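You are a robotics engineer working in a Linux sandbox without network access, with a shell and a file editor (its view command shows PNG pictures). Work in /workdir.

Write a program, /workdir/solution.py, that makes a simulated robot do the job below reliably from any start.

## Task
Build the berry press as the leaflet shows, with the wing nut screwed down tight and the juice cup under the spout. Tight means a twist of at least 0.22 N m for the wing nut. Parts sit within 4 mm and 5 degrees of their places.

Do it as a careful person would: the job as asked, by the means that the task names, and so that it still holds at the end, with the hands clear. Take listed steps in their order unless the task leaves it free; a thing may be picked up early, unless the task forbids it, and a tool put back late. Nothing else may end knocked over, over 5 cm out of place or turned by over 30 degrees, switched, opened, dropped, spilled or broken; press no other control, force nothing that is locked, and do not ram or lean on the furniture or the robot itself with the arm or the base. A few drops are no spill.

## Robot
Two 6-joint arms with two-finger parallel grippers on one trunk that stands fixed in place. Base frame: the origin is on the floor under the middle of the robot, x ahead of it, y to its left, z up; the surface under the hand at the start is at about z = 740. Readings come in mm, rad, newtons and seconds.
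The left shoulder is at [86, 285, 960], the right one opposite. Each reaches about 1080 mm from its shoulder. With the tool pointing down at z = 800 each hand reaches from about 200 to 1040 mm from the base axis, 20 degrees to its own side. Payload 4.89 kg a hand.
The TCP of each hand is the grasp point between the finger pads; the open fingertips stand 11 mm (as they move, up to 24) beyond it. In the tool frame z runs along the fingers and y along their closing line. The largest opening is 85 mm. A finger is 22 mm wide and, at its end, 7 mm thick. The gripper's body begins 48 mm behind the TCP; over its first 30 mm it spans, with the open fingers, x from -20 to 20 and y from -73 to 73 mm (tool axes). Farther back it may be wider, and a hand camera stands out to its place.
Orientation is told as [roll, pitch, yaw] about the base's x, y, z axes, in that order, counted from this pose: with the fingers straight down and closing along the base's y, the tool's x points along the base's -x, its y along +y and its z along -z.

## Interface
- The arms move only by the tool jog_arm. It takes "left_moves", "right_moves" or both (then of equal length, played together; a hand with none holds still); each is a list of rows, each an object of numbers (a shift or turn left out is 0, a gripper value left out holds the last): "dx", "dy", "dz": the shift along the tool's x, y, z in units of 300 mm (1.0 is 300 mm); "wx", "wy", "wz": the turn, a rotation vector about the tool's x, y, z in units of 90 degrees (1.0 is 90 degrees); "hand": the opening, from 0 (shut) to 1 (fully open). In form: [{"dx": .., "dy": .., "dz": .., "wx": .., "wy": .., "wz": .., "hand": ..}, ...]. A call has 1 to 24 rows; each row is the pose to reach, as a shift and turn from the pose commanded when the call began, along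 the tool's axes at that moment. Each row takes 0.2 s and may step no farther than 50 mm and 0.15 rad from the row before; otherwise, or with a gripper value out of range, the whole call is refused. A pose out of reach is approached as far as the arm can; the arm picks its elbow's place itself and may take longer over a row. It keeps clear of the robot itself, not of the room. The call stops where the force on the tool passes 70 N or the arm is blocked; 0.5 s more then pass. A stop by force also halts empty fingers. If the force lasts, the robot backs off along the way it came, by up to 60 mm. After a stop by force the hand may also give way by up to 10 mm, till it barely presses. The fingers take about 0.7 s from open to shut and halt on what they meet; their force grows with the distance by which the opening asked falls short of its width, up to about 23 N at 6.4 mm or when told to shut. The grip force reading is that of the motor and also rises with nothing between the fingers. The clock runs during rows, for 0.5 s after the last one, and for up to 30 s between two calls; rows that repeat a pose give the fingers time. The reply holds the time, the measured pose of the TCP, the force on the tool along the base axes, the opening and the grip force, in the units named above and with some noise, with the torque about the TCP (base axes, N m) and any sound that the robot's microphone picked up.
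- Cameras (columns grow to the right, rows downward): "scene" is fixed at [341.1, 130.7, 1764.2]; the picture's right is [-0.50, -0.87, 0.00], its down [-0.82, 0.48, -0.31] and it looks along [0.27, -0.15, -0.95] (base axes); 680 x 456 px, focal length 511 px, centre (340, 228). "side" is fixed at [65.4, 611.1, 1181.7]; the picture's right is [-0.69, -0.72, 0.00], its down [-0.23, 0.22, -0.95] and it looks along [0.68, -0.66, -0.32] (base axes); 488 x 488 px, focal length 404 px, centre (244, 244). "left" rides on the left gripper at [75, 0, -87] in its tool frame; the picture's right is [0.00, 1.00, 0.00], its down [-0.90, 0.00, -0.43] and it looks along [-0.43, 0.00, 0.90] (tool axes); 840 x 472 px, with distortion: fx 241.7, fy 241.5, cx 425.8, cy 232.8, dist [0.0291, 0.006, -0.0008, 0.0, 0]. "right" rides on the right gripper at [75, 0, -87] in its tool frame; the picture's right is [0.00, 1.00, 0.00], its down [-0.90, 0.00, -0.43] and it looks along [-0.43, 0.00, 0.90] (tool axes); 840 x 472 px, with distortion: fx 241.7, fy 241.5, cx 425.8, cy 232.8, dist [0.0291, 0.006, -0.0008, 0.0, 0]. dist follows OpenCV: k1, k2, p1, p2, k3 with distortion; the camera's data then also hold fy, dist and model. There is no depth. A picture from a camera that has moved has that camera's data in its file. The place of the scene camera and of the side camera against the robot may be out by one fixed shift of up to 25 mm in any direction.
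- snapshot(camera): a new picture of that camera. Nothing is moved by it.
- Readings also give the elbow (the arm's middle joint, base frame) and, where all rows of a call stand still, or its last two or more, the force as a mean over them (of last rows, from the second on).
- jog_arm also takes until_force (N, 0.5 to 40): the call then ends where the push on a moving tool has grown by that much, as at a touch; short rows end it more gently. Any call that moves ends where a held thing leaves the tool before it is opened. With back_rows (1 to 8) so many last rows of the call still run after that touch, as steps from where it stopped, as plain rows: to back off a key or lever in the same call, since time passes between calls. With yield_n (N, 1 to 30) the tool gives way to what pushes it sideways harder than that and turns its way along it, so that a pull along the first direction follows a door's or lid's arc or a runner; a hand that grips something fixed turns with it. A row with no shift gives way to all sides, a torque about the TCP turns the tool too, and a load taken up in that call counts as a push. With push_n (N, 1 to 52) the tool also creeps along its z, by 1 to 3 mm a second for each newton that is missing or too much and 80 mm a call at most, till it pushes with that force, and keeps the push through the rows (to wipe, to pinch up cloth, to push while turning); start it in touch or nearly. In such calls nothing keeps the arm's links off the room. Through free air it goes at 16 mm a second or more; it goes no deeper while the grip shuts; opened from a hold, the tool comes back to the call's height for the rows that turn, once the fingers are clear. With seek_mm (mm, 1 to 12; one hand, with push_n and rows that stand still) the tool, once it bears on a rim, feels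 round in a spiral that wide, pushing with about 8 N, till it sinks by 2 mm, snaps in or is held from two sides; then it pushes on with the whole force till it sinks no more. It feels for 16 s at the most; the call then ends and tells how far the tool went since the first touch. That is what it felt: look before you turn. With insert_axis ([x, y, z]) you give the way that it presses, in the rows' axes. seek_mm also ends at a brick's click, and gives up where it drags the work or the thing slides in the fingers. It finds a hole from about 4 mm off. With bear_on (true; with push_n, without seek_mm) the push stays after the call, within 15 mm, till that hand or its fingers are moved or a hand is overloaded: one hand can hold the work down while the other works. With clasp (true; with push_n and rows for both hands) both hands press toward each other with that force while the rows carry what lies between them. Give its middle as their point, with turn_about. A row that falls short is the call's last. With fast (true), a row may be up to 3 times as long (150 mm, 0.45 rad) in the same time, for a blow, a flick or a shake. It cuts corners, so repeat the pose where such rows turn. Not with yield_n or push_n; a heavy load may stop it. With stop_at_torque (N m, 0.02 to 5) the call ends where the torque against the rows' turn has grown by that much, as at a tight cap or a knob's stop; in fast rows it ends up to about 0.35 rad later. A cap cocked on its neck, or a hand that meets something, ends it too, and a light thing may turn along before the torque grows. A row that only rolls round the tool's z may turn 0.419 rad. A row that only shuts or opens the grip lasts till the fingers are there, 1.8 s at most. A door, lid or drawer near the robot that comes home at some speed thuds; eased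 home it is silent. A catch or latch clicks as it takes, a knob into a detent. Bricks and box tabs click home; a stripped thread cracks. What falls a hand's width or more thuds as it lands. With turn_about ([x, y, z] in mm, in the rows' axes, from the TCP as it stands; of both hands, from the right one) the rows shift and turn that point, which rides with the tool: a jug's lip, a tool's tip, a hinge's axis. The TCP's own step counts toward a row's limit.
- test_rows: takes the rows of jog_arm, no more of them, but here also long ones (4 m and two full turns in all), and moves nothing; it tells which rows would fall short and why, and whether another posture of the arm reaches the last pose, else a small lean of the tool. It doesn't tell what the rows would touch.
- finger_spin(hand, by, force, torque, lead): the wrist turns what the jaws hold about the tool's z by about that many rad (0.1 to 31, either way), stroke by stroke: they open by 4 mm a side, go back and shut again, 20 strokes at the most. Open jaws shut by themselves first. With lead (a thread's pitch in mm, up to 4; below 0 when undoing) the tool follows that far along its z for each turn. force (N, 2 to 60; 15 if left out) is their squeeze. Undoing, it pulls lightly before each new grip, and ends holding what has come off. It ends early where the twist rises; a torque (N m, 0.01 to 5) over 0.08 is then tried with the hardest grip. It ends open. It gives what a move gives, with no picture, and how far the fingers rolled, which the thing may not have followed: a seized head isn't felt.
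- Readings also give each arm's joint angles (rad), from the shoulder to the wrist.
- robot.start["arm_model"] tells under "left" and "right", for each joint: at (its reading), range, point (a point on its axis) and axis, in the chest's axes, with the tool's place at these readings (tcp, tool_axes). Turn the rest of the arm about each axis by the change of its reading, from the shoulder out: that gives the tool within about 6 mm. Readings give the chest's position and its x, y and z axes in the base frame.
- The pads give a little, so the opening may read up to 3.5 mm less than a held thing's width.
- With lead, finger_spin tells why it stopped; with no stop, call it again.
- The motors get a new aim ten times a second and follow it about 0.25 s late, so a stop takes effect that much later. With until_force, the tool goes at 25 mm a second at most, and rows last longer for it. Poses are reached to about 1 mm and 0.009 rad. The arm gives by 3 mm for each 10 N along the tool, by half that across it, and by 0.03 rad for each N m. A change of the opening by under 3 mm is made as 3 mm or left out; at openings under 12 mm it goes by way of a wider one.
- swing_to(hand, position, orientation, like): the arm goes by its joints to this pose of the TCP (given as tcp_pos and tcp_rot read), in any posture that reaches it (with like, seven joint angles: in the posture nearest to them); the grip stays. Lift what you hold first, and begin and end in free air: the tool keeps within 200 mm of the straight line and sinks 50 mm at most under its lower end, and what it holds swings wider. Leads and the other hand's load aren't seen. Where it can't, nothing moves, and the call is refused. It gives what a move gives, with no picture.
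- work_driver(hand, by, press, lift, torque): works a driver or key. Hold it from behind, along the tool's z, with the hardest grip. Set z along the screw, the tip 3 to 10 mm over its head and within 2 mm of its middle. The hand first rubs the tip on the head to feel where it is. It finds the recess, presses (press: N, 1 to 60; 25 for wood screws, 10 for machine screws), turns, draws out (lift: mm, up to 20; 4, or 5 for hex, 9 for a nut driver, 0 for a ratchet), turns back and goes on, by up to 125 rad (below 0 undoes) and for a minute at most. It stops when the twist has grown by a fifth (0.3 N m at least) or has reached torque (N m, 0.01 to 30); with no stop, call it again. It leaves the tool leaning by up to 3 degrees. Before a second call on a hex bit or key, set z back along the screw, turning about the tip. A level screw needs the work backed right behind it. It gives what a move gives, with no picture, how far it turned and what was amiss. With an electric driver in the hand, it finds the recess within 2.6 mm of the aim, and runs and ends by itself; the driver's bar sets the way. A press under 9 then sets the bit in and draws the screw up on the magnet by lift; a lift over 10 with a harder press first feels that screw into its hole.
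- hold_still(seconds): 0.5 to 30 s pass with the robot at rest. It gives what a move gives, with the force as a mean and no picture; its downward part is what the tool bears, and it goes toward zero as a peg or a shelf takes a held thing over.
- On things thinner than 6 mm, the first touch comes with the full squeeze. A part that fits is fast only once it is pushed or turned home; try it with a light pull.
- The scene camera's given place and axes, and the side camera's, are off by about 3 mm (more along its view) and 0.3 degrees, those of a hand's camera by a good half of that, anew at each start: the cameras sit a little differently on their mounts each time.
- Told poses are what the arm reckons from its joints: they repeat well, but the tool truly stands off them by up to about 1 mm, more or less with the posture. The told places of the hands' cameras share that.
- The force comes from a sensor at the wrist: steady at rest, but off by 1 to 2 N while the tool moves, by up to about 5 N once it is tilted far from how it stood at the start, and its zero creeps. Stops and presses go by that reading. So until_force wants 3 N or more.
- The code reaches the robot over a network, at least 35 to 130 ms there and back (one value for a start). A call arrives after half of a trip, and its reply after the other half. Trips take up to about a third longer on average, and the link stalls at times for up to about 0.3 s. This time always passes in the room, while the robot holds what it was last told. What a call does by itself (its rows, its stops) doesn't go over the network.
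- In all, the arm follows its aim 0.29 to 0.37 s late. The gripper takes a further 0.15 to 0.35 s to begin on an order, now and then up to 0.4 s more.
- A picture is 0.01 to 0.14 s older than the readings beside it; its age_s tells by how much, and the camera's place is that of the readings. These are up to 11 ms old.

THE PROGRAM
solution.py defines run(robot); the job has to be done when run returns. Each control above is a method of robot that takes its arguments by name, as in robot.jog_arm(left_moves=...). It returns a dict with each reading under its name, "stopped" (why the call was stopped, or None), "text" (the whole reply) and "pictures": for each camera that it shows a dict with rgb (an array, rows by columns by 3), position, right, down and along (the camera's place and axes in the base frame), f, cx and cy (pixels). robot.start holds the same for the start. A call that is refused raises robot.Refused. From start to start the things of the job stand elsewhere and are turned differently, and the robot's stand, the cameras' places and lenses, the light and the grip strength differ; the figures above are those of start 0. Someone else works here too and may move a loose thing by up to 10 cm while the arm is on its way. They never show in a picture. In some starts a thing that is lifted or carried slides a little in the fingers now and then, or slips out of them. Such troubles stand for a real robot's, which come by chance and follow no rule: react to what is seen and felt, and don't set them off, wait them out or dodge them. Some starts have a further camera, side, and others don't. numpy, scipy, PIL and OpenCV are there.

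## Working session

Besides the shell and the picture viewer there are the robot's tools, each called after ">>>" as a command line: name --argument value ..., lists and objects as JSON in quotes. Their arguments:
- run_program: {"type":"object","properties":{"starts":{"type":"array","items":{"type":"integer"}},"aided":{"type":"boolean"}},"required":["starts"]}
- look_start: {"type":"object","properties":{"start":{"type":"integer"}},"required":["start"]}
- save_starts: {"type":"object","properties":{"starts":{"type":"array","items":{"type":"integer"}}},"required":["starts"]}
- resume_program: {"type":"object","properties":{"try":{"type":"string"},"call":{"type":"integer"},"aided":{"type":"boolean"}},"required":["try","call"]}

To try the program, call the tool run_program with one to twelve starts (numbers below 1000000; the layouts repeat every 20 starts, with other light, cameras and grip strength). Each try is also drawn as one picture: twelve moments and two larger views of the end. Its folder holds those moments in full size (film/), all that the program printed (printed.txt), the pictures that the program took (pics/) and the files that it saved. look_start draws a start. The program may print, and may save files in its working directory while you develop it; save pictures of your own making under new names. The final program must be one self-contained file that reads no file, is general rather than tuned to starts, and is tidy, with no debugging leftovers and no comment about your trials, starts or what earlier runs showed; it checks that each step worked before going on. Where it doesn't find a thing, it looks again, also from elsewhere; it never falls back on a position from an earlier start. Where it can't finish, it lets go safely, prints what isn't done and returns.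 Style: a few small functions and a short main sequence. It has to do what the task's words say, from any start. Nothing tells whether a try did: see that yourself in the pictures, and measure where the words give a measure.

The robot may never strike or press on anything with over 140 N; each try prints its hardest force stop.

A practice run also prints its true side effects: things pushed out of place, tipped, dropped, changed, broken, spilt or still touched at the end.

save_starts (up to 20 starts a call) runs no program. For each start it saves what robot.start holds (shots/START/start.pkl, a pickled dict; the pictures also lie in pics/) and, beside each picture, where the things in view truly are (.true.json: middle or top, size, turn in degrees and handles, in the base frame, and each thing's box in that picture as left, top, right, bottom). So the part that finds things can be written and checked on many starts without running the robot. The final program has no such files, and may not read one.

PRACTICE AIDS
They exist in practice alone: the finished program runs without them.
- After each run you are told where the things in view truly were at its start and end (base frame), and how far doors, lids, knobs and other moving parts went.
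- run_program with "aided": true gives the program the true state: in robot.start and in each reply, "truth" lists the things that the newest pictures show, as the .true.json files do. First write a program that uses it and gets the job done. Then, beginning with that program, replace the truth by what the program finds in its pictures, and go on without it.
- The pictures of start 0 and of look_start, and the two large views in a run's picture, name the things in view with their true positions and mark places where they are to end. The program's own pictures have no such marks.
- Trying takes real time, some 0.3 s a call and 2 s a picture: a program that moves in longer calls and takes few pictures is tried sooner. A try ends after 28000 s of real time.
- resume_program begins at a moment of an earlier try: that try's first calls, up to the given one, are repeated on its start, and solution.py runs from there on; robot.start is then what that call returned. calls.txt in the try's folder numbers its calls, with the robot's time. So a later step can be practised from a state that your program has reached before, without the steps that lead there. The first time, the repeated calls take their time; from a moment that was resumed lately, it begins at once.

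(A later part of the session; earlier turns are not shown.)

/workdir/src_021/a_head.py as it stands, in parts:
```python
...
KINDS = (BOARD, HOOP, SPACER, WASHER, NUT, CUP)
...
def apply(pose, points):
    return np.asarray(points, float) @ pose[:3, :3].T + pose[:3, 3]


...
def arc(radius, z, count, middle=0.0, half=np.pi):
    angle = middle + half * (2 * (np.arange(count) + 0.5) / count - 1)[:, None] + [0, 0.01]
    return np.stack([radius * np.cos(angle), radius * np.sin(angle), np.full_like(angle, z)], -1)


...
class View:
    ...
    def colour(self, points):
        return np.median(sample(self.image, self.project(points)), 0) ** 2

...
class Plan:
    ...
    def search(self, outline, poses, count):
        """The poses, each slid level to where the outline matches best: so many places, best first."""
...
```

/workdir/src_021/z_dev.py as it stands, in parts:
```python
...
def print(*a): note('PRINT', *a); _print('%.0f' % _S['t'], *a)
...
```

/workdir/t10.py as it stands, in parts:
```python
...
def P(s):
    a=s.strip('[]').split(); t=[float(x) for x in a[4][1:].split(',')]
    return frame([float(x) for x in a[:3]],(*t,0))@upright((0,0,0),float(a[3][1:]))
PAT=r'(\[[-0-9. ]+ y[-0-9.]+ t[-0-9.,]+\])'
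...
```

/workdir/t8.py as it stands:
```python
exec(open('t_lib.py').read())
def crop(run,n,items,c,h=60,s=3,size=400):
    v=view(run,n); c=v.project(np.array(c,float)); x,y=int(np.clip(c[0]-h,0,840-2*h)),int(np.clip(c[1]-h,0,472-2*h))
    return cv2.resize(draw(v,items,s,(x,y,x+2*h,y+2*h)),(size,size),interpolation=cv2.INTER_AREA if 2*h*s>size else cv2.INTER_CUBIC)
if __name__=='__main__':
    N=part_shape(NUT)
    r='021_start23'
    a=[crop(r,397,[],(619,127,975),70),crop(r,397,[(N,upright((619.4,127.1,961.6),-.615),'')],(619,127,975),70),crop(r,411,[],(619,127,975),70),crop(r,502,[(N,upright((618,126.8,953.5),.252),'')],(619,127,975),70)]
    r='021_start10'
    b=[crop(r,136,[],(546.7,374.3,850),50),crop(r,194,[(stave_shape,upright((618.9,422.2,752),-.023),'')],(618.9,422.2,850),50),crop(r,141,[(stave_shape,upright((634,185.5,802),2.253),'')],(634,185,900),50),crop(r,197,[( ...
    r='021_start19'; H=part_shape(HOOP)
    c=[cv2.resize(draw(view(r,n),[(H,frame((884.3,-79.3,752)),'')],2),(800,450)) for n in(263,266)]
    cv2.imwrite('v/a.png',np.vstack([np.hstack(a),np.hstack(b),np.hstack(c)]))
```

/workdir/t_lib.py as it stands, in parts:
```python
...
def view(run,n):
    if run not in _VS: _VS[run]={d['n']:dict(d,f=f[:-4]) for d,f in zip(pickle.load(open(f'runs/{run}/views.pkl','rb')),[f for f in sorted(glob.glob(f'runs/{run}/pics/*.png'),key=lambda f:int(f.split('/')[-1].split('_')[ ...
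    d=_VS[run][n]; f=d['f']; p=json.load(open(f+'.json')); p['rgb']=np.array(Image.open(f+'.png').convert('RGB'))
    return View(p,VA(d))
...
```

View /workdir/v/a.png

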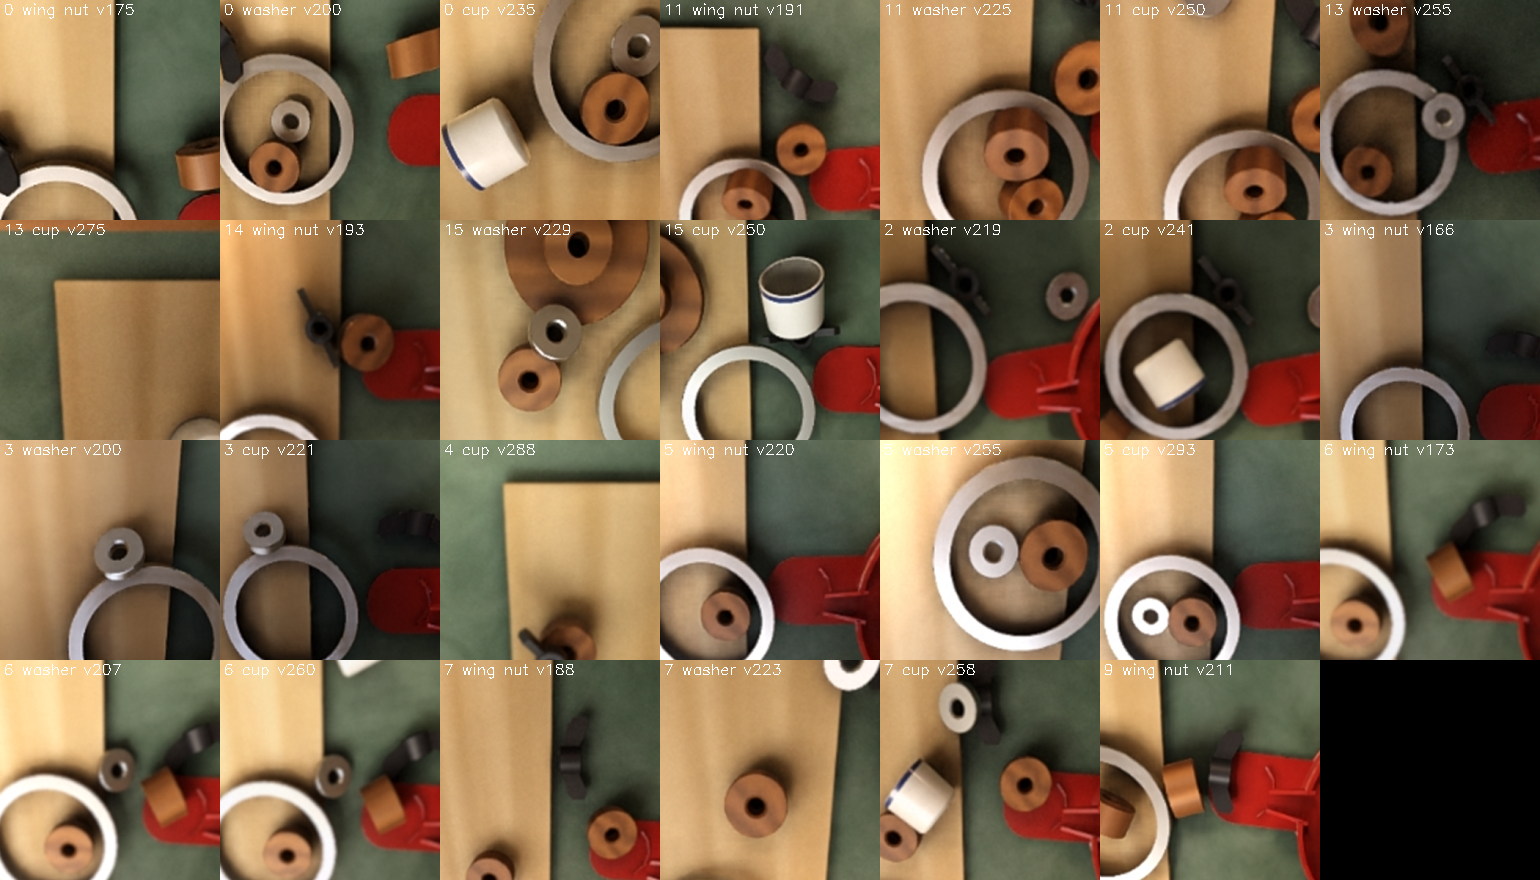

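```bash
cd /workdir && grep -h -B2 -m1 "release" runs/021_start19/notes.txt | cut -c1-160; cat > t12.py <<'EOF'
from t8 import *
from t10 import P,PAT
import re
ims=[];good=[]
for r in sorted(glob.glob('runs/02[12]_start*')):
    press=None
    for l in open(r+'/notes.txt'):
        if 'mounts' in l: press=P(re.findall(PAT,l)[-1])
        m=re.search(r'parts v(\d+)',l)
        if m:
            for k,p,sc in re.findall(r'(\w+)'+PAT+r' ([0-9.]+)',l):
                p=P(p); d=(p-press)[:2,3]; kind=[x for x in KINDS if x.name[:4].strip()==k][0]
                bad=d[0]>150 and d[1]>-300
                if bad or np.random.rand()<.1:
                    v=view(r[5:],int(m.group(1))); c=v.colour(apply(p,arc(kind.radius+12,0,24)[:,0]))
                    if bad:
                        print(r[5:],m.group(1),k,d.round(),sc,c.round(2),'%.2f %.2f'%(c[0]/c[1],c[0]/c[2])); ims.append(crop(r[5:],int(m.group(1)),[],p[:3,3],40,2,160))
                    else: good.append((c[0]/c[1],c[0]/c[2],c[1]))
g=np.array(good); t=g[(g[:,0]>.98)]; print(len(g),np.sort(t[:,1])[:14].round(2)); print(g[(g[:,0]>.98)&(g[:,1]<1.5)].round(2).tolist())
ims=ims[:20]; ims+=[ims[0]*0]*(-len(ims)%10)
top=np.vstack([np.hstack(ims[i:i+10]) for i in range(0,len(ims),10)])
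a=cv2.imread('start0/pics/000_side.png'); b=cv2.imread('start0/pics/000_scene.png')
low=np.hstack([cv2.resize(a,(640,640)),cv2.resize(b,(960,640))])
cv2.imwrite('v/a.png',np.vstack([top,low]))
EOF
python3 t12.py | tail -32
```

```text
  53   89.1   ! right [810.1, 193.5, 983.3] F [2.3, 0.2, -0.9] w 43.9 stopped in row 11 (right hand): the force on the tool changed by as mu
  54   90.4   ! right [808.8, 192.8, 983.5] F [-1.5, -0.3, -0.1] w 61.2 heard: thud
  54   90.4   release [808.8 192.8 983.5 y0.689 t0.271,-0.344]
022_start14 337 spac [257. -68.] 0.83 [0.67 0.48 0.38] 1.40 1.77
022_start14 349 spac [265. -81.] 0.71 [0.61 0.53 0.41] 1.15 1.47
022_start15 78 spac [ 221. -143.] 0.73 [0.36 0.28 0.19] 1.28 1.92
022_start15 97 spac [ 220. -135.] 0.73 [0.43 0.36 0.26] 1.21 1.67
022_start15 118 spac [ 213. -145.] 0.74 [0.4  0.31 0.23] 1.28 1.76
022_start15 284 spac [ 212. -146.] 0.70 [0.35 0.28 0.19] 1.26 1.87
022_start15 286 spac [ 221. -155.] 0.72 [0.35 0.27 0.19] 1.31 1.86
022_start15 308 spac [ 213. -146.] 0.81 [0.35 0.27 0.21] 1.28 1.67
022_start2 75 spac [228. -53.] 0.81 [0.71 0.58 0.46] 1.22 1.53
022_start2 219 spac [234. -68.] 0.74 [0.6  0.46 0.35] 1.30 1.74
022_start3 87 spac [ 226. -105.] 0.83 [0.48 0.36 0.3 ] 1.33 1.59
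022_start3 264 cup [ 220. -116.] 0.82 [0.34 0.19 0.14] 1.74 2.42
022_start3 266 spac [ 229. -114.] 0.72 [0.47 0.36 0.28] 1.33 1.71
022_start3 278 spac [ 229. -114.] 0.74 [0.39 0.31 0.25] 1.27 1.57
022_start3 289 cup [ 219. -116.] 0.80 [0.35 0.21 0.15] 1.73 2.33
022_start4 108 spac [230. -33.] 0.71 [0.45 0.35 0.26] 1.30 1.76
022_start4 206 cup [208. -46.] 0.74 [0.45 0.3  0.2 ] 1.51 2.27
022_start4 348 wing [238. -86.] 0.70 [0.71 0.61 0.49] 1.16 1.46
022_start5 75 spac [ 259. -120.] 0.73 [0.49 0.34 0.23] 1.44 2.13
022_start5 86 spac [ 253. -113.] 0.82 [0.49 0.39 0.29] 1.26 1.68
022_start6 87 spac [189. -71.] 0.72 [0.38 0.28 0.21] 1.34 1.79
022_start6 104 spac [191. -68.] 0.71 [0.37 0.28 0.21] 1.31 1.78
022_start6 134 spac [200. -74.] 0.79 [0.34 0.25 0.2 ] 1.35 1.68
022_start6 173 spac [194. -81.] 0.82 [0.48 0.39 0.3 ] 1.25 1.64
022_start6 207 spac [198. -77.] 0.84 [0.33 0.24 0.2 ] 1.38 1.65
022_start6 260 spac [197. -83.] 0.77 [0.36 0.28 0.2 ] 1.30 1.79
022_start7 121 spac [ 228. -103.] 0.70 [0.46 0.35 0.25] 1.33 1.84
022_start7 145 spac [ 229. -105.] 0.72 [0.56 0.41 0.31] 1.35 1.81
022_start9 88 spac [ 252. -103.] 0.84 [0.49 0.35 0.27] 1.37 1.81
022_start9 306 spac [246. -97.] 0.74 [0.5  0.37 0.27] 1.36 1.89
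277 [1.19 1.23 1.23 1.25 1.26 1.27 1.27 1.28 1.29 1.34 1.39 1.39 1.39 1.4 ]
[[1.0199999809265137, 1.2899999618530273, 0.2800000011920929], [1.0, 1.2799999713897705, 0.25999999046325684], [0.9800000190734863, 1.25, 0.49000000953674316], [0.9800000190734863, 1.2300000190734863, 0.49000000953674316], [0.9900000095367432, 1.2699999809265137, 0.4399999976158142], [1.0, 1.2300000190734863, 0.33000001311302185], [0.9800000190734863, 1.190000057220459, 0.4099999964237213], [0.9900000095367432, 1.399999976158142, 0.36000001430511475], [1.0399999618530273, 1.3899999856948853, 0.27000001072883606], [1.100000023841858, 1.3899999856948853, 0.3100000023841858], [0.9900000095367432, 1.2599999904632568, 0.3199999928474426], [1.1399999856948853, 1.4500000476837158, 0.5], [1.0700000524520874, 1.2699999809265137, 0.47999998927116394], [1.0299999713897705, 1.409999966621399, 0.5199999809265137], [1.1799999475479126, 1.4800000190734863, 0.8399999737739563], [1.0800000429153442, 1.3899999856948853, 0.8799999952316284], [1.1299999952316284, 1.340000033378601, 0.6499999761581421]]
```

View /workdir/v/a.png

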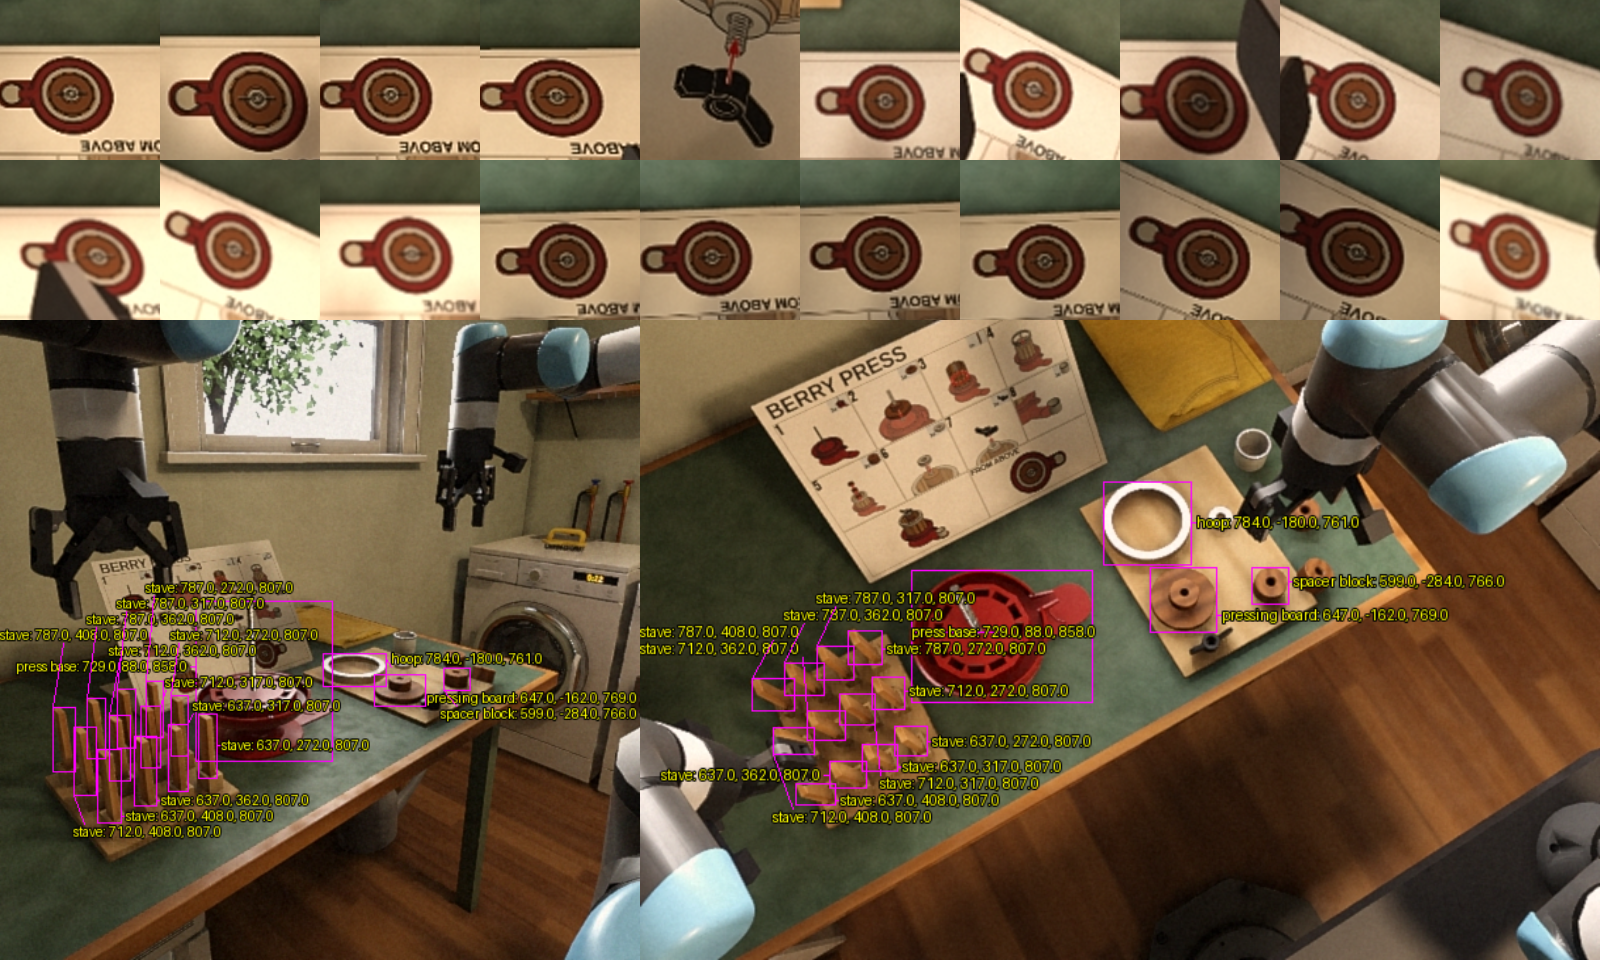

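```bash
cd /workdir; cat build.sh; wc -l src/*; cat src/a_head.py
```

```text
#!/bin/bash
# build.sh [final] : concatenates the sources into solution.py
cd /workdir; cat src/[a-f]_*.py > solution.py
[ "$1" = final ] || cat src/z_dev.py >> solution.py
[ -n "$2" ] && cat $2 >> solution.py
python3 -c "import solution" && wc -l solution.py
  361 src/a_head.py
  111 src/b_find.py
  137 src/c_arm.py
  525 src/d_job.py
   68 src/z_dev.py
 1202 total
"""Builds the berry press: board, staves, hoop, spacers, washer, wing nut and cup.

Things are found by fitting their outlines to the edges in the hand cameras' pictures.
Lengths are in mm and angles in rad. A pose is a 4x4 matrix in the base frame; a thing's
origin is the middle of its underside, and the x axis of the press runs along its spout.
"""
from collections import namedtuple
from itertools import product

import cv2
import numpy as np
from numpy.linalg import inv, norm
from scipy.spatial.transform import Rotation

TABLE, TRAY = 740.0, 752.0
UP = np.array([0.0, 0.0, 1.0])

# rings: (radius, height) of the round edges seen from above; foot: radius of the underside;
# width: what the jaws close on; clear: how far above the underside the fingertips stay.
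Kind = namedtuple("Kind", "name radius height rings foot width clear")
BOARD = Kind("pressing board", 49, 34, ((21.2, 34), (6.7, 34), (48.5, 13.8)), 48.8, 44, 18)
HOOP = Kind("hoop", 68, 19, ((67.5, 18.7), (54.9, 18.7)), 67.6, 13, 7)
SPACER = Kind("spacer", 24, 28, ((23.6, 28), (8.9, 28), (6.9, 25.8)), 24.0, 47, 5)
WASHER = Kind("washer", 19, 10, ((18.5, 9.7), (8.1, 9.7)), 19.2, 37, 1.5)
NUT = Kind("wing nut", 36, 29, ((12.5, 20), (8.0, 20)), 13.0, 25, 3)
CUP = Kind("cup", 28, 42, ((27.1, 42.4), (24.4, 42.4)), 25.5, 53, 14)
KINDS = (BOARD, HOOP, SPACER, WASHER, NUT, CUP)

# The press, with heights above the table.
FLOOR, ROD_TOP, STAVE_TOP, TONGUE = 84, 236, 172, 5
POCKET_RADIUS, CUP_DISTANCE = 55.8, 136.3
STAVE = np.array([22.0, 10.0, 110.0])
SOCKETS = [(x, y) for y in (-67.5, -22.5, 22.5, 67.5) for x in (-75, 0, 75)]
SEAT_HOOP, SEAT_NUT = 156, 212

CLEAR = 1030  # height of the TCP at which the fingers pass over the finished press
LOWEST = 933  # height of the TCP at which the palm still clears the rod
PITCHES = (0, 0.14, 0.28, 0.42)  # leaning the hand back adds reach
TIGHT = 0.32  # N m
ATTEMPTS = 5


class Trouble(Exception):
    """A step went wrong in a way that another attempt may mend."""


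# ---------------------------------------------------------------- geometry

def frame(at=(0, 0, 0), turn=(0, 0, 0)):
    pose = np.eye(4)
    pose[:3, :3], pose[:3, 3] = Rotation.from_rotvec(turn).as_matrix(), at
    return pose


def upright(at, yaw=0.0):
    return frame(at, yaw * UP)


def apply(pose, points):
    return np.asarray(points, float) @ pose[:3, :3].T + pose[:3, 3]


def shifted(pose, by):
    return frame(by) @ pose


def nudged(pose, step):
    """The pose shifted by step[:3] and turned about its own origin by step[3:]."""
    return frame(pose[:3, 3] + step[:3], step[3:]) @ shifted(pose, -pose[:3, 3])


def yaw_of(pose):
    return np.arctan2(pose[1, 0], pose[0, 0])


def tilt_of(pose):
    """The level rotation vector that takes the vertical into the pose's z axis."""
    axis = np.cross(UP, pose[:3, 2])
    return axis * np.arctan2(norm(axis), pose[2, 2]) / max(norm(axis), 1e-9)


def angle_of(pose):
    return Rotation.from_matrix(pose[:3, :3]).magnitude()


def apart(a, b):
    return norm(a[:2, 3] - b[:2, 3])


def wrap(angle, period=2 * np.pi):
    return (angle + period / 2) % period - period / 2


# ---------------------------------------------------------------- outlines
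# An outline is an (n, 2, 3) array of short strokes along a thing's edges. A shape is a
# function that gives the outline seen from an eye, both in the thing's own frame.

def arc(radius, z, count, middle=0.0, half=np.pi):
    angle = middle + half * (2 * (np.arange(count) + 0.5) / count - 1)[:, None] + [0, 0.01]
    return np.stack([radius * np.cos(angle), radius * np.sin(angle), np.full_like(angle, z)], -1)


def line(a, b, count):
    along = ((np.arange(count) + 1) / (count + 1))[:, None] + [0, 0.01]
    return np.array(a) + along[..., None] * np.subtract(b, a)


def rectangle(x, y, z, x_count, y_count):
    return np.vstack([line((-x, s * y, z), (x, s * y, z), x_count) for s in (-1, 1)]
                     + [line((s * x, -y, z), (s * x, y, z), y_count) for s in (-1, 1)])


def cylinder(radius, low, high):
    return np.vstack([arc(radius, z, 20)[:, 0] for z in (low, high)])


def hoop_pieces(z):
    return [np.vstack([arc(r, z + rise, 3, k * np.pi / 6, 0.42)[:, 0] for r in (54, 69) for rise in (0, HOOP.height)])
            for k in range(12)]


def box(size):
    return np.array(list(product((-0.5, 0.5), (-0.5, 0.5), (0, 1)))) * size


def ring_outline(kind):
    return np.vstack([arc(radius, z, int(14 + radius / 2)) for radius, z in kind.rings])


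def wing_outline(eye_x):
    ridge = [line((13, y, 18.5), (30, y, 28), 4) for y in (-2.8, 2.8)] + [line((30, y, 28), (36, y, 24), 1) for y in (-2.8, 2.8)]
    end = 10 if eye_x > 36 else 24
    return np.vstack(ridge + [line((35.7, -3, end), (35.7, 3, end), 2)])


def part_shape(kind):
    def shape(eye):
        parts = [ring_outline(kind)]
        spread = np.hypot(*eye[:2])
        if spread > kind.foot + 0.2 * eye[2]:
            half = 0.75 * np.arccos(kind.foot / spread)
            parts.append(arc(kind.foot, 0.3, 10, np.arctan2(eye[1], eye[0]), half))
        if kind is NUT:
            parts += [wing_outline(-eye[0]) * (-1, 1, 1), wing_outline(eye[0])]
        return np.vstack(parts)
    return shape


def press_shape(eye):
    sector = np.vstack([rectangle(5.1, 11.05, FLOOR, 2, 3) + [POCKET_RADIUS, 0, 0],
                        line((69.6, -18.6, FLOOR), (69.6, 18.6, FLOOR), 5)])
    parts = [apply(upright((0, 0, 0), k * np.pi / 6), sector) for k in range(12)]
    parts += [arc(radius, 75.4, 60, np.pi, np.pi - 0.3) for radius in (91.9, 94.8)]
    parts += [line((100, y, 4.6), (136, y, 4.6), 8) for y in (-34.2, 34.2)]
    return np.vstack(parts + [arc(34.2, 4.6, 24, 0, np.pi / 2) + [136, 0, 0]])


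def stave_top():
    return rectangle(10.5, 4.6, STAVE[2] - 0.3, 4, 2)


def stave_shape(eye):
    corners = [(x, y) for x in (-11, 11) for y in (-5, 5) if eye[0] * x > x * x or eye[1] * y > y * y]
    return np.vstack([stave_top()] + [line((x, y, 80), (x, y, 108), 3) for x, y in corners])


def rack_shape(sockets):
    outline = np.vstack([rectangle(110, 92.4, 0, 30, 30)] + [stave_top() + [x, y, 0] for x, y in sockets])
    return lambda eye: outline


# ---------------------------------------------------------------- pictures

def fingertip(width):
    """How far the fingertips stand beyond the TCP at this opening."""
    return np.sqrt(57.15 ** 2 - (width / 2 - 5.2) ** 2) - 32.4


def sample(image, pixels):
    flat = np.clip(pixels, -9, 2000).astype(np.float32).reshape(-1, pixels.shape[-2], 2)
    values = cv2.remap(image, flat, None, cv2.INTER_LINEAR, borderMode=cv2.BORDER_REPLICATE)
    return values.reshape(pixels.shape[:-1] + image.shape[2:])


def edge_field(image, grain):
    """Two channels: the cosine and sine of twice the edges' direction, faded where they are faint."""
    gx, gy = (cv2.Sobel(image, cv2.CV_32F, *order, scale=1 / 8) for order in ((1, 0), (0, 1)))
    xx, yy, xy = (gx * gx).sum(2), (gy * gy).sum(2), (gx * gy).sum(2)
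    return np.dstack([yy - xx, -2 * xy]) / (xx + yy + np.float32(grain ** 2))[..., None]


def doubled(strokes):
    angle = 2 * np.arctan2(*np.moveaxis(strokes[..., 1, :2] - strokes[..., 0, :2], -1, 0)[::-1])
    return np.stack([np.cos(angle), np.sin(angle)], -1)


class View:
    """A hand camera's picture, with a map of what is hidden in it."""

    def __init__(self, picture, arm):
        self.arm, self.lens, self.tool = arm, picture, arm.pose
        self.image = cv2.GaussianBlur(np.sqrt(picture["rgb"].astype(np.float32) / 255), (0, 0), 0.6)
        self.grain = max(0.015, 2.5 * np.median(norm(np.diff(self.image, axis=0), axis=2)))
        self.field = edge_field(self.image, self.grain)
        axes = np.array([picture["right"], picture["down"], picture["along"]]).T
        self.told = frame(picture["position"], Rotation.from_matrix(axes).as_rotvec())
        self.cover = np.zeros(self.image.shape[:2], np.float32)
        self.cover[:3] = self.cover[375:] = self.cover[:, :3] = self.cover[:, -3:] = 9999
        half, tip = arm.width / 2, fingertip(arm.width)
        finger = [(x, half + y, z - tip) for x in (-12, 12) for y, z in ((-0.5, -1), (8, -1), (15, 22), (15, 40), (-0.5, 40))]
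        links = [(x, half + y, z - tip) for x, y, z in ((8, 3, 42), (8, 29, 49), (-11, 0, 38), (40, 75, 70), (40, 0, 70))]
        for corners, side in product((finger, links), (-1, 1)):
            self.hide(apply(arm.pose, np.multiply(corners, (1, side, 1))), 9999)

    @property
    def camera(self):
        return self.told @ self.arm.mount

    def project(self, points, camera=None):
        local = apply(inv(self.camera if camera is None else camera), points)
        x, y = np.moveaxis(local[..., :2] / np.maximum(local[..., 2:], 1), -1, 0)
        k1, k2, p1, p2, k3 = self.lens["dist"]
        r = x * x + y * y
        gain = 1 + r * (k1 + r * (k2 + r * k3))
        u = x * gain + 2 * p1 * x * y + p2 * (r + 2 * x * x)
        v = y * gain + 2 * p2 * x * y + p1 * (r + 2 * y * y)
        return np.stack([self.lens["f"] * u + self.lens["cx"], self.lens["fy"] * v + self.lens["cy"]], -1)

    def hide(self, corners, below=None):
        """Marks a convex body as hiding what lies lower than it."""
        mask = np.zeros(self.cover.shape, np.uint8)
        hull = cv2.convexHull(np.clip(self.project(corners), -3000, 3000).round().astype(np.int32))
        cv2.fillConvexPoly(mask, hull, 1)
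        below = corners[:, 2].min() + 1 if below is None else below
        self.cover = np.maximum(self.cover, cv2.dilate(mask, None) * np.float32(below))

    def sees(self, points):
        return sample(self.cover, self.project(points)) < points[..., 2]

    def outline(self, shape, pose):
        """The strokes of the shape that are in sight, in its own frame, and their share of all."""
        strokes = shape(apply(inv(pose), self.camera[:3, 3]))
        seen = self.sees(apply(pose, strokes[:, 0]))
        return strokes[seen], seen.mean()

    def contrast(self, strokes):
        """From -1 to 1: how well the picture's edges run along each stroke."""
        pixels = self.project(strokes)
        return (sample(self.field, pixels[..., 0, :]) * doubled(pixels)).sum(-1)

    def colour(self, points):
        return np.median(sample(self.image, self.project(points)), 0) ** 2

    def edges(self, strokes, reach):
        """The strongest edge across each stroke: its pixel, its normal and whether there is one."""
        start, end = np.moveaxis(self.project(strokes), 1, 0)
        normal = (end - start)[:, ::-1] * [-1, 1] / norm(end - start, axis=1)[:, None]
        offsets = np.arange(-reach - 1, reach + 1.1, 0.25)
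        profile = sample(self.image, start[:, None] + offsets[:, None] * normal[:, None])
        slope, offsets = norm(profile[:, 6:] - profile[:, :-6], axis=2) / 1.5, offsets[3:-3]
        peak = (slope[:, 1:-1] >= slope[:, :-2]) & (slope[:, 1:-1] > slope[:, 2:])
        rank = peak * slope[:, 1:-1] * np.exp(-(offsets[1:-1] / reach) ** 2)
        best, rows = rank.argmax(1) + 1, np.arange(len(strokes))
        before, top, after = (slope[rows, best + k] for k in (-1, 0, 1))
        offset = offsets[best] + 0.25 * np.clip((before - after) / (2 * (before - 2 * top + after) - 1e-9), -1, 1)
        return start + offset[:, None] * normal, normal, (rank.max(1) > 0) & (top > 0.7 * self.grain)


class Plan:
    """A view redrawn as seen from straight above, for sliding outlines over an area."""
    STEP, BORDER = 1.4, 106

    def __init__(self, view, middle=None, span=(220, 260)):
        self.view, self.fields = view, {}
        middle = apply(view.tool, (-15, 0, 0)) if middle is None else middle
        self.x, self.y = (m + self.STEP * np.arange(-int(s / self.STEP) - self.BORDER, int(s / self.STEP) + self.BORDER)
                          for m, s in zip(middle, span))

    def field(self, z):
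        if z not in self.fields:
            x, y = np.meshgrid(self.x[::4], self.y[::4])
            coarse = self.view.project(np.dstack([x, y, np.full_like(x, z)])).clip(-99, 2000).astype(np.float32)
            pixels = cv2.warpAffine(coarse, np.diag([4.0, 4, 1])[:2], (len(self.x), len(self.y)))
            field = edge_field(sample(self.view.image, pixels), 1.5 * self.view.grain)
            self.fields[z] = cv2.split(field * (sample(self.view.cover, pixels) < z)[..., None])
        return self.fields[z]

    def search(self, outline, poses, count):
        """The poses, each slid level to where the outline matches best: so many places, best first."""
        b, scores = self.BORDER, []
        for pose in poses:
            strokes = apply(pose, outline)
            score = np.zeros((len(self.y) - 2 * b, len(self.x) - 2 * b), np.float32)
            for (x, y, z), weights in zip(strokes[:, 0], doubled(strokes)):
                column, row = b + round(x / self.STEP), b + round(y / self.STEP)
                for channel, weight in zip(self.field(2 * round(z / 2)), weights):
                    cv2.scaleAdd(channel[row:row + score.shape[0], column:column + score.shape[1]], weight, score, score)
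            scores.append(score)
        best = np.max(scores, 0)
        rows, columns = np.nonzero((best == cv2.dilate(best, np.ones((15, 15)))) & (best > 0.15 * len(outline)))
        peaks = sorted(zip(rows, columns), key=lambda peak: -best[peak])[:count]
        return [shifted(poses[np.argmax([s[r, c] for s in scores])], (self.x[b + c], self.y[b + r], 0)) for r, c in peaks]


# ---------------------------------------------------------------- fitting
# How far a fit may be expected to move a pose: x, y, z and the turns about them.
FLAT = (20, 20, 0, 0, 0, 0.3)
LOOSE = (20, 20, 6, 0.2, 0.2, 0.3)
MOUNT = (2, 2, 2, 0.004, 0.004, 0.004)


def fit(views, shape, pose, spread=FLAT, reaches=(3, 2, 1.5, 1.2), calibrate=False):
    """Draws the shape onto the views' edges; with calibrate, the camera's mount is fitted as well."""
    arm = views[0].arm
    mount, scale = arm.mount, np.r_[spread, np.multiply(MOUNT, calibrate)]
    free = np.flatnonzero(scale)
    state = np.zeros(12)
    for reach in reaches:
        found = []
        for view in views:
            strokes = view.outline(shape, nudged(pose, state[:6]))[0]
            if len(strokes):
                pixels, normals, real = view.edges(apply(nudged(pose, state[:6]), strokes), reach)
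                found.append((view, strokes[real, 0], pixels[real], normals[real]))

        def misses(trial):
            now, sits = nudged(pose, trial[:6]), nudged(mount, trial[6:])
            return np.concatenate([[]] + [((view.project(apply(now, points), view.told @ sits) - pixels) * normals).sum(1)
                                          for view, points, pixels, normals in found])

        for _ in range(3):
            miss = misses(state)
            slopes = np.array([misses(state + 1e-4 * scale * np.eye(12)[k]) - miss for k in free]) / 1e-4
            weighted = slopes / (1 + (miss / (0.3 * reach)) ** 2) / (0.5 * reach) ** 2
            pull = weighted @ miss + state[free] / scale[free]
            state[free] -= scale[free] * np.linalg.solve(weighted @ slopes.T + np.eye(len(free)), pull)
        arm.mount = nudged(mount, state[6:])
    return nudged(pose, state[:6])


def quality(view, shape, pose, least=0.35):
    """The mean contrast along the shape's outline; 0 if too little of it is in sight."""
    strokes, share = view.outline(shape, pose)
    return view.contrast(apply(pose, strokes)).mean() if share >= least else 0.0


def slide(view, shape, pose, span, axes=np.eye(3)[:2]):
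    """The pose shifted along two axes, by up to span, to where the outline matches best."""
    strokes = view.outline(shape, pose)[0]
    if not len(strokes):
        return pose
    shifts = np.array(list(product(np.linspace(-span, span, 17), repeat=2))) @ axes
    scores = view.contrast(apply(pose, strokes) + shifts[:, None, None]).mean(1)
    return shifted(pose, shifts[scores.argmax()])


def spin(view, shape, pose, angles):
    """The pose turned about its z axis by that angle at which the outline matches best."""
    return max((pose @ upright((0, 0, 0), a) for a in angles), key=lambda p: quality(view, shape, p, 0.1))
```

```bash
cd /workdir; cat src/b_find.py src/c_arm.py
```

```text
# ---------------------------------------------------------------- finding things

def best_fit(view, shape, poses, least):
    """The pose at which the shape matches best, or None if none matches well enough."""
    best = max(poses, key=lambda pose: quality(view, shape, pose, 0.15), default=None)
    return best if best is not None and quality(view, shape, best, 0.15) > least else None


def find_press(view):
    rim = np.vstack([arc(radius, z, 50) for radius, z in ((94.8, 75.4), (91.9, 75.4), (70.6, FLOOR))])
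    poses = []
    for guess in Plan(view).search(rim, [frame((0, 0, TABLE))], 3):
        guess = spin(view, press_shape, fit([view], lambda eye: rim, guess), np.arange(0, 2 * np.pi, 0.03))
        poses.append(fit([view], press_shape, guess))
    return best_fit(view, press_shape, poses, 0.5)


def find_rack(view, sockets):
    shape = rack_shape(sockets)
    turns = [upright((0, 0, TRAY), yaw) for yaw in np.arange(-np.pi / 2, np.pi / 2, 0.035)]
    guesses = Plan(view, span=(150, 150)).search(shape(None), turns, 3)
    return best_fit(view, shape, [fit([view], shape, guess) for guess in guesses], 0.45)


def resting_poses(kind):
    """The ways a part may stand: flat on the table or the tray, or tipped over the tray's edge."""
    poses = [frame((0, 0, TABLE)), frame((0, 0, TRAY))]
    for run, way in product((1.25, 1.9), np.arange(8) * np.pi / 4):
        tilt = np.arcsin((TRAY - TABLE) / (run * max(kind.foot, 18)))
        poses.append(frame((0, 0, TABLE + kind.foot * np.sin(tilt)), tilt * np.array([np.cos(way), np.sin(way), 0])))
    return poses


def settle(views, kind, pose):
    """Fits a loose part, as standing flat unless it is clearly tipped."""
    shape = part_shape(kind)
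    if kind is NUT:
        pose = spin(views[-1], shape, pose, np.arange(0, np.pi, 0.08))
    spin_free = (1, 1, 1, 1, 1, kind is NUT)
    tipped = fit(views, shape, pose, np.multiply(LOOSE, spin_free))
    top = apply(tipped, (0, 0, kind.rings[0][1]))
    sight = top - views[-1].camera[:3, 3]
    options = [(tipped, -0.03 if norm(tilt_of(tipped)) > 4 / kind.radius else -0.15)]
    for z in (TABLE, TRAY):
        at = top + sight * (z + kind.rings[0][1] - top[2]) / sight[2]
        options.append((fit(views, shape, upright((*at[:2], z), yaw_of(tipped)), np.multiply(FLAT, spin_free)), 0))
    return max(options, key=lambda option: option[1] + np.mean([quality(v, shape, option[0]) for v in views]))[0]


def likeness(view, kind, pose):
    """How much the picture at this pose looks like the part, by outline and colour; about 0.85 if it is there."""
    (outer, z), (inner, _) = kind.rings[:2]
    red, green, blue = view.colour(apply(pose, arc((outer + inner) / 2, z, 24)[:, 0]))
    score = quality(view, part_shape(kind), pose)
    if kind is NUT:
        ground = view.colour(apply(pose, arc(24, 0, 24)[:, 0]))[1]
        return score + 0.26 * (green < 0.65 * ground) - 0.3 * (red > 1.3 * green + 0.02)
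    if kind is BOARD:  # a spacer looks like its hub, but has no disc of dark wood round it
        disc = view.colour(apply(pose, arc(35, 14, 24)[:, 0]))
        score += 0.16 * (disc[0] / disc[1] > max(1.45, 0.9 * red / green))
    if kind in (BOARD, SPACER):
        return score - 0.3 * (red < 1.25 * blue or red > 2.2 * green)
    return score - 0.3 * (red > 1.65 * blue)


def find_parts(view):
    """The loose parts in a view, as (kind, pose); of overlapping finds the large or the better one counts."""
    plan, finds, parts = Plan(view), [], []
    for kind in KINDS:
        for guess in plan.search(ring_outline(kind), resting_poses(kind), 6 if kind is SPACER else 3):
            pose = settle([view], kind, guess)
            finds.append((likeness(view, kind, pose), kind, pose))
    for score, kind, pose in sorted(finds, key=lambda find: -find[0] - (find[1].radius > 40)):
        if score > 0.7 and all(apart(pose, at) > 0.8 * (kind.foot + other.foot) for other, at in parts):
            parts.append((kind, pose))
    return parts


def find_again(views, kind, pose):
    """Fits a part anew where it was seen before; the last of the views is the new one."""
    guesses = Plan(views[-1], pose[:2, 3], (20, 20)).search(ring_outline(kind), resting_poses(kind), 1)
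    poses = [settle(views, kind, guess) for guess in [pose] + guesses]
    pose = max(poses, key=lambda p: np.mean([quality(v, part_shape(kind), p) for v in views]) - 0.2 * (apart(p, pose) > 5))
    if quality(views[-1], part_shape(kind), pose, 0.2) < 0.42:
        raise Trouble(f"the {kind.name} is no longer where it was seen")
    return pose


def see_stave(view, pose, span, least):
    """Fits an upright stave near this pose; None if there is none."""
    pose = fit([view], stave_shape, slide(view, stave_shape, pose, span), (2, 2, 0, 0, 0, 0.03), (2, 1.5, 1.2))
    red, green, _ = view.colour(apply(pose, rectangle(7, 2, STAVE[2], 4, 2)[:, 0]))
    return best_fit(view, stave_shape, [pose], least) if green < red < 2.2 * green else None


def see_held_stave(view, pose):
    """How a stave has slid or swung between the pads, by the edges of its two ends."""
    pads = frame((0, 0, STAVE[2] - 8))
    ends = [line((x, -5, z), (x, 5, z), 3) for x, z in ((-11, 0.2), (-10.8, 109.8), (10.8, 109.8))]
    face = [line((-11, -5, z), (-11, 5, z), 1) for z in (5, 9, 13)]
    strokes = apply(inv(pads), np.vstack(ends + face))
    trials = np.array(list(product(np.arange(-2.5, 2.6, 0.5), [0], range(-14, 7), [0], np.arange(-0.13, 0.131, 0.005), [0])))
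    moved = strokes + trials[:, None, None, :3] + np.cross(trials[:, None, None, 3:], strokes)
    contrast = view.contrast(apply(pose @ pads, moved))
    scores = contrast[:, :9].mean(1) - 0.3 * contrast[:, 9:].max(1).clip(0)
    best = trials[np.argmax(scores - abs(trials) @ (0.03, 0, 0.004, 0, 1, 0) - 0.15 * (trials[:, 2] != 0))]
    foot = apply(inv(pads), np.vstack(ends[:1] + [line((-11, y, 0), (-11, y, 60), 4) for y in (-4.9, 4.9)]))
    guess = pose @ pads @ frame(best[:3], best[3:])
    return fit([view], lambda eye: foot, guess, (0, 0, 0, 0.01, 0.01, 0), (1.5, 1.2)) @ inv(pads)


# ---------------------------------------------------------------- the arms

class Arm:
    """One arm. Its pose is the TCP's, with z up the wrist and x away from the camera."""
    STRETCH = 811

    def __init__(self, robot, name):
        self.robot, self.name, self.side = robot, name, 1 if name == "left" else -1
        self.base = np.add(robot.start["chest position"], robot.start["arm_model"][name]["point"][0])
        self.mount = np.eye(4)  # the camera's true pose against its told one
        self.load = np.eye(4)  # the held thing's pose in the hand
        self.origin = None  # the hand's pose where it took that thing; None when it is empty
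        self.parted = np.eye(4)  # a thing's pose as it last left the fingers
        self.read(robot.start)

    def read(self, reply):
        turn = Rotation.from_euler("xyz", reply[f"{self.name}_tcp_rot"])
        self.pose = frame(reply[f"{self.name}_tcp_pos"], turn.as_rotvec())
        self.width, self.twist = reply[f"{self.name}_grip_width"], reply[f"{self.name}_ft_torque"][2]

    def look(self):
        return View(self.robot.snapshot(camera=self.name)["pictures"][self.name], self)

    def bearing(self, pose):
        return np.arctan2(pose[1, 3] - self.base[1], pose[0, 3] - self.base[0])

    def stretch(self, pose):
        """The distance from shoulder to wrist at this pose."""
        wrist = apply(pose, (0, 0, 242)) - self.base
        swing = np.arctan2(wrist[1], wrist[0]) + self.side * np.arcsin(134 / norm(wrist[:2]))
        out = np.array([np.cos(swing), np.sin(swing), 0])
        link = np.cross(np.cross(UP, out), pose[:3, 2])
        wrist -= 100 * link / norm(link)
        return np.hypot(wrist @ out, wrist[2])

    def reaches(self, pose):
        return self.stretch(pose) < self.STRETCH - 5 and abs(yaw_of(pose) - self.bearing(pose)) < 2.1

    def leaned(self, pose):
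        """The pose, leaned toward the shoulder about the load's origin as far as the reach asks."""
        axis = np.cross(pose[:3, 3] - self.base, UP)
        for angle in np.arange(0, 0.9, 0.01):
            lean = nudged(pose @ self.load, np.r_[0, 0, 0, angle * axis / norm(axis)]) @ inv(self.load)
            if self.stretch(lean) < self.STRETCH:
                return lean
        raise Trouble(f"the way leads out of the {self.name} arm's reach")

    def jog(self, steps, opening=None, **options):
        """Plays shifts and turns in the hand's frame as rows; tells why it was stopped, if it was."""
        scale = np.array([-300, 300, -300, -np.pi / 2, np.pi / 2, -np.pi / 2])
        grip = {} if opening is None else {"hand": opening / 85}
        rows = [dict(zip(("dx", "dy", "dz", "wx", "wy", "wz"), (step / scale).tolist()), **grip) for step in steps]
        try:
            reply = self.robot.jog_arm(**{f"{self.name}_moves": rows}, **options)
        except self.robot.Refused as refusal:
            raise Trouble(f"a move was refused: {refusal}")
        self.read(reply)
        if self.origin is not None and (self.width < 5 or "left the tool" in (reply["stopped"] or "")):
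            self.parted, self.load, self.origin = self.held, np.eye(4), None
            raise Trouble("the part slipped out of the fingers")
        return reply["stopped"]

    def follow(self, poses, opening=None, **options):
        for first in range(0, len(poses), 20):
            steps = [inv(self.pose) @ pose for pose in poses[first:first + 20]]
            steps = [np.r_[step[:3, 3], Rotation.from_matrix(step[:3, :3]).as_rotvec()] for step in steps]
            stopped = self.jog(steps + steps[-1:], opening, **options)
            if stopped:
                return stopped
        return None

    def coordinates(self, pose):
        """Place, tilt and yaw; the yaw is counted so that it never runs through the wrist's stop."""
        yaw, bearing = yaw_of(frame(turn=-tilt_of(pose)) @ pose), self.bearing(pose)
        return np.r_[pose[:3, 3], tilt_of(pose), bearing + wrap(yaw - bearing)]

    def path(self, goals, pace, ease=0):
        """Poses on the straight ways from goal to goal, at most pace apart, and closer at both ends."""
        knots = np.array([self.coordinates(pose) for pose in [self.pose] + goals])

        def along(share):
            point = np.array([np.interp(share, range(len(knots)), column) for column in knots.T])
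            return self.leaned(frame(point[:3], point[3:6]) @ upright((0, 0, 0), point[6]))

        shares = np.linspace(0, len(goals), 12 * len(goals) + 1)
        poses = [self.pose] + [along(share) for share in shares[1:]]
        hops = [inv(a) @ b for a, b in zip(poses, poses[1:])]
        rows = np.cumsum([0] + [max(norm(hop[:3, 3]) / pace, angle_of(hop) / 0.125, 1e-6) for hop in hops])
        count = int(np.ceil(rows[-1])) + (ease if rows[-1] > 0.3 else 0)
        speed = np.minimum(np.minimum(np.arange(count), np.arange(count)[::-1]) + 0.5, max(ease, 0.5))
        return [along(share) for share in np.interp(np.cumsum(speed) / speed.sum() * rows[-1], rows, shares)]

    def move(self, *goals, opening=None, within=3.0):
        """Moves through free air, gently with a load, and corrects what the load's origin is then off by."""
        poses = self.path(list(goals), 45 if self.origin is None else 26, 2)
        stopped = self.follow(poses, opening)
        for _ in range(3):
            miss = (poses[-1] @ self.load - self.pose @ self.load)[:3, 3]
            if stopped or norm(miss) > 25:
                raise Trouble(f"the {self.name} arm did not get where it was sent: {stopped}")
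            if norm(miss) < within:
                return
            stopped = self.follow([shifted(self.pose, miss)])

    def feel(self, goal, force, pace=5):
        """Moves slowly, and stops at a touch of this force; tells whether it touched."""
        return bool(self.follow(self.path([goal], pace), until_force=force))

    def rise(self, z):
        if z > self.pose[2, 3] + 3:
            self.move(shifted(self.pose, (z - self.pose[2, 3]) * UP))

    def grip(self, opening):
        self.jog([np.zeros(6)], opening)

    def take(self, pose, width):
        """Shuts the jaws on the thing at this pose."""
        self.grip(0)
        if abs(self.width - width) > 4:
            self.grip(min(width + 16, 85))
            raise Trouble(f"the jaws closed to {self.width} mm instead of {width} mm")
        self.load, self.origin = inv(self.pose) @ pose, self.pose

    def release(self, opening):
        self.parted, self.load, self.origin = self.held, np.eye(4), None
        self.grip(opening)

    @property
    def held(self):
        return self.pose @ self.load

    def holding(self, at, yaw, load=None):
        """The hand's pose, headed along yaw, that has the load stand upright at this place."""
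        hand = inv(self.load if load is None else load)
        return upright(at, yaw - yaw_of(hand)) @ hand
```

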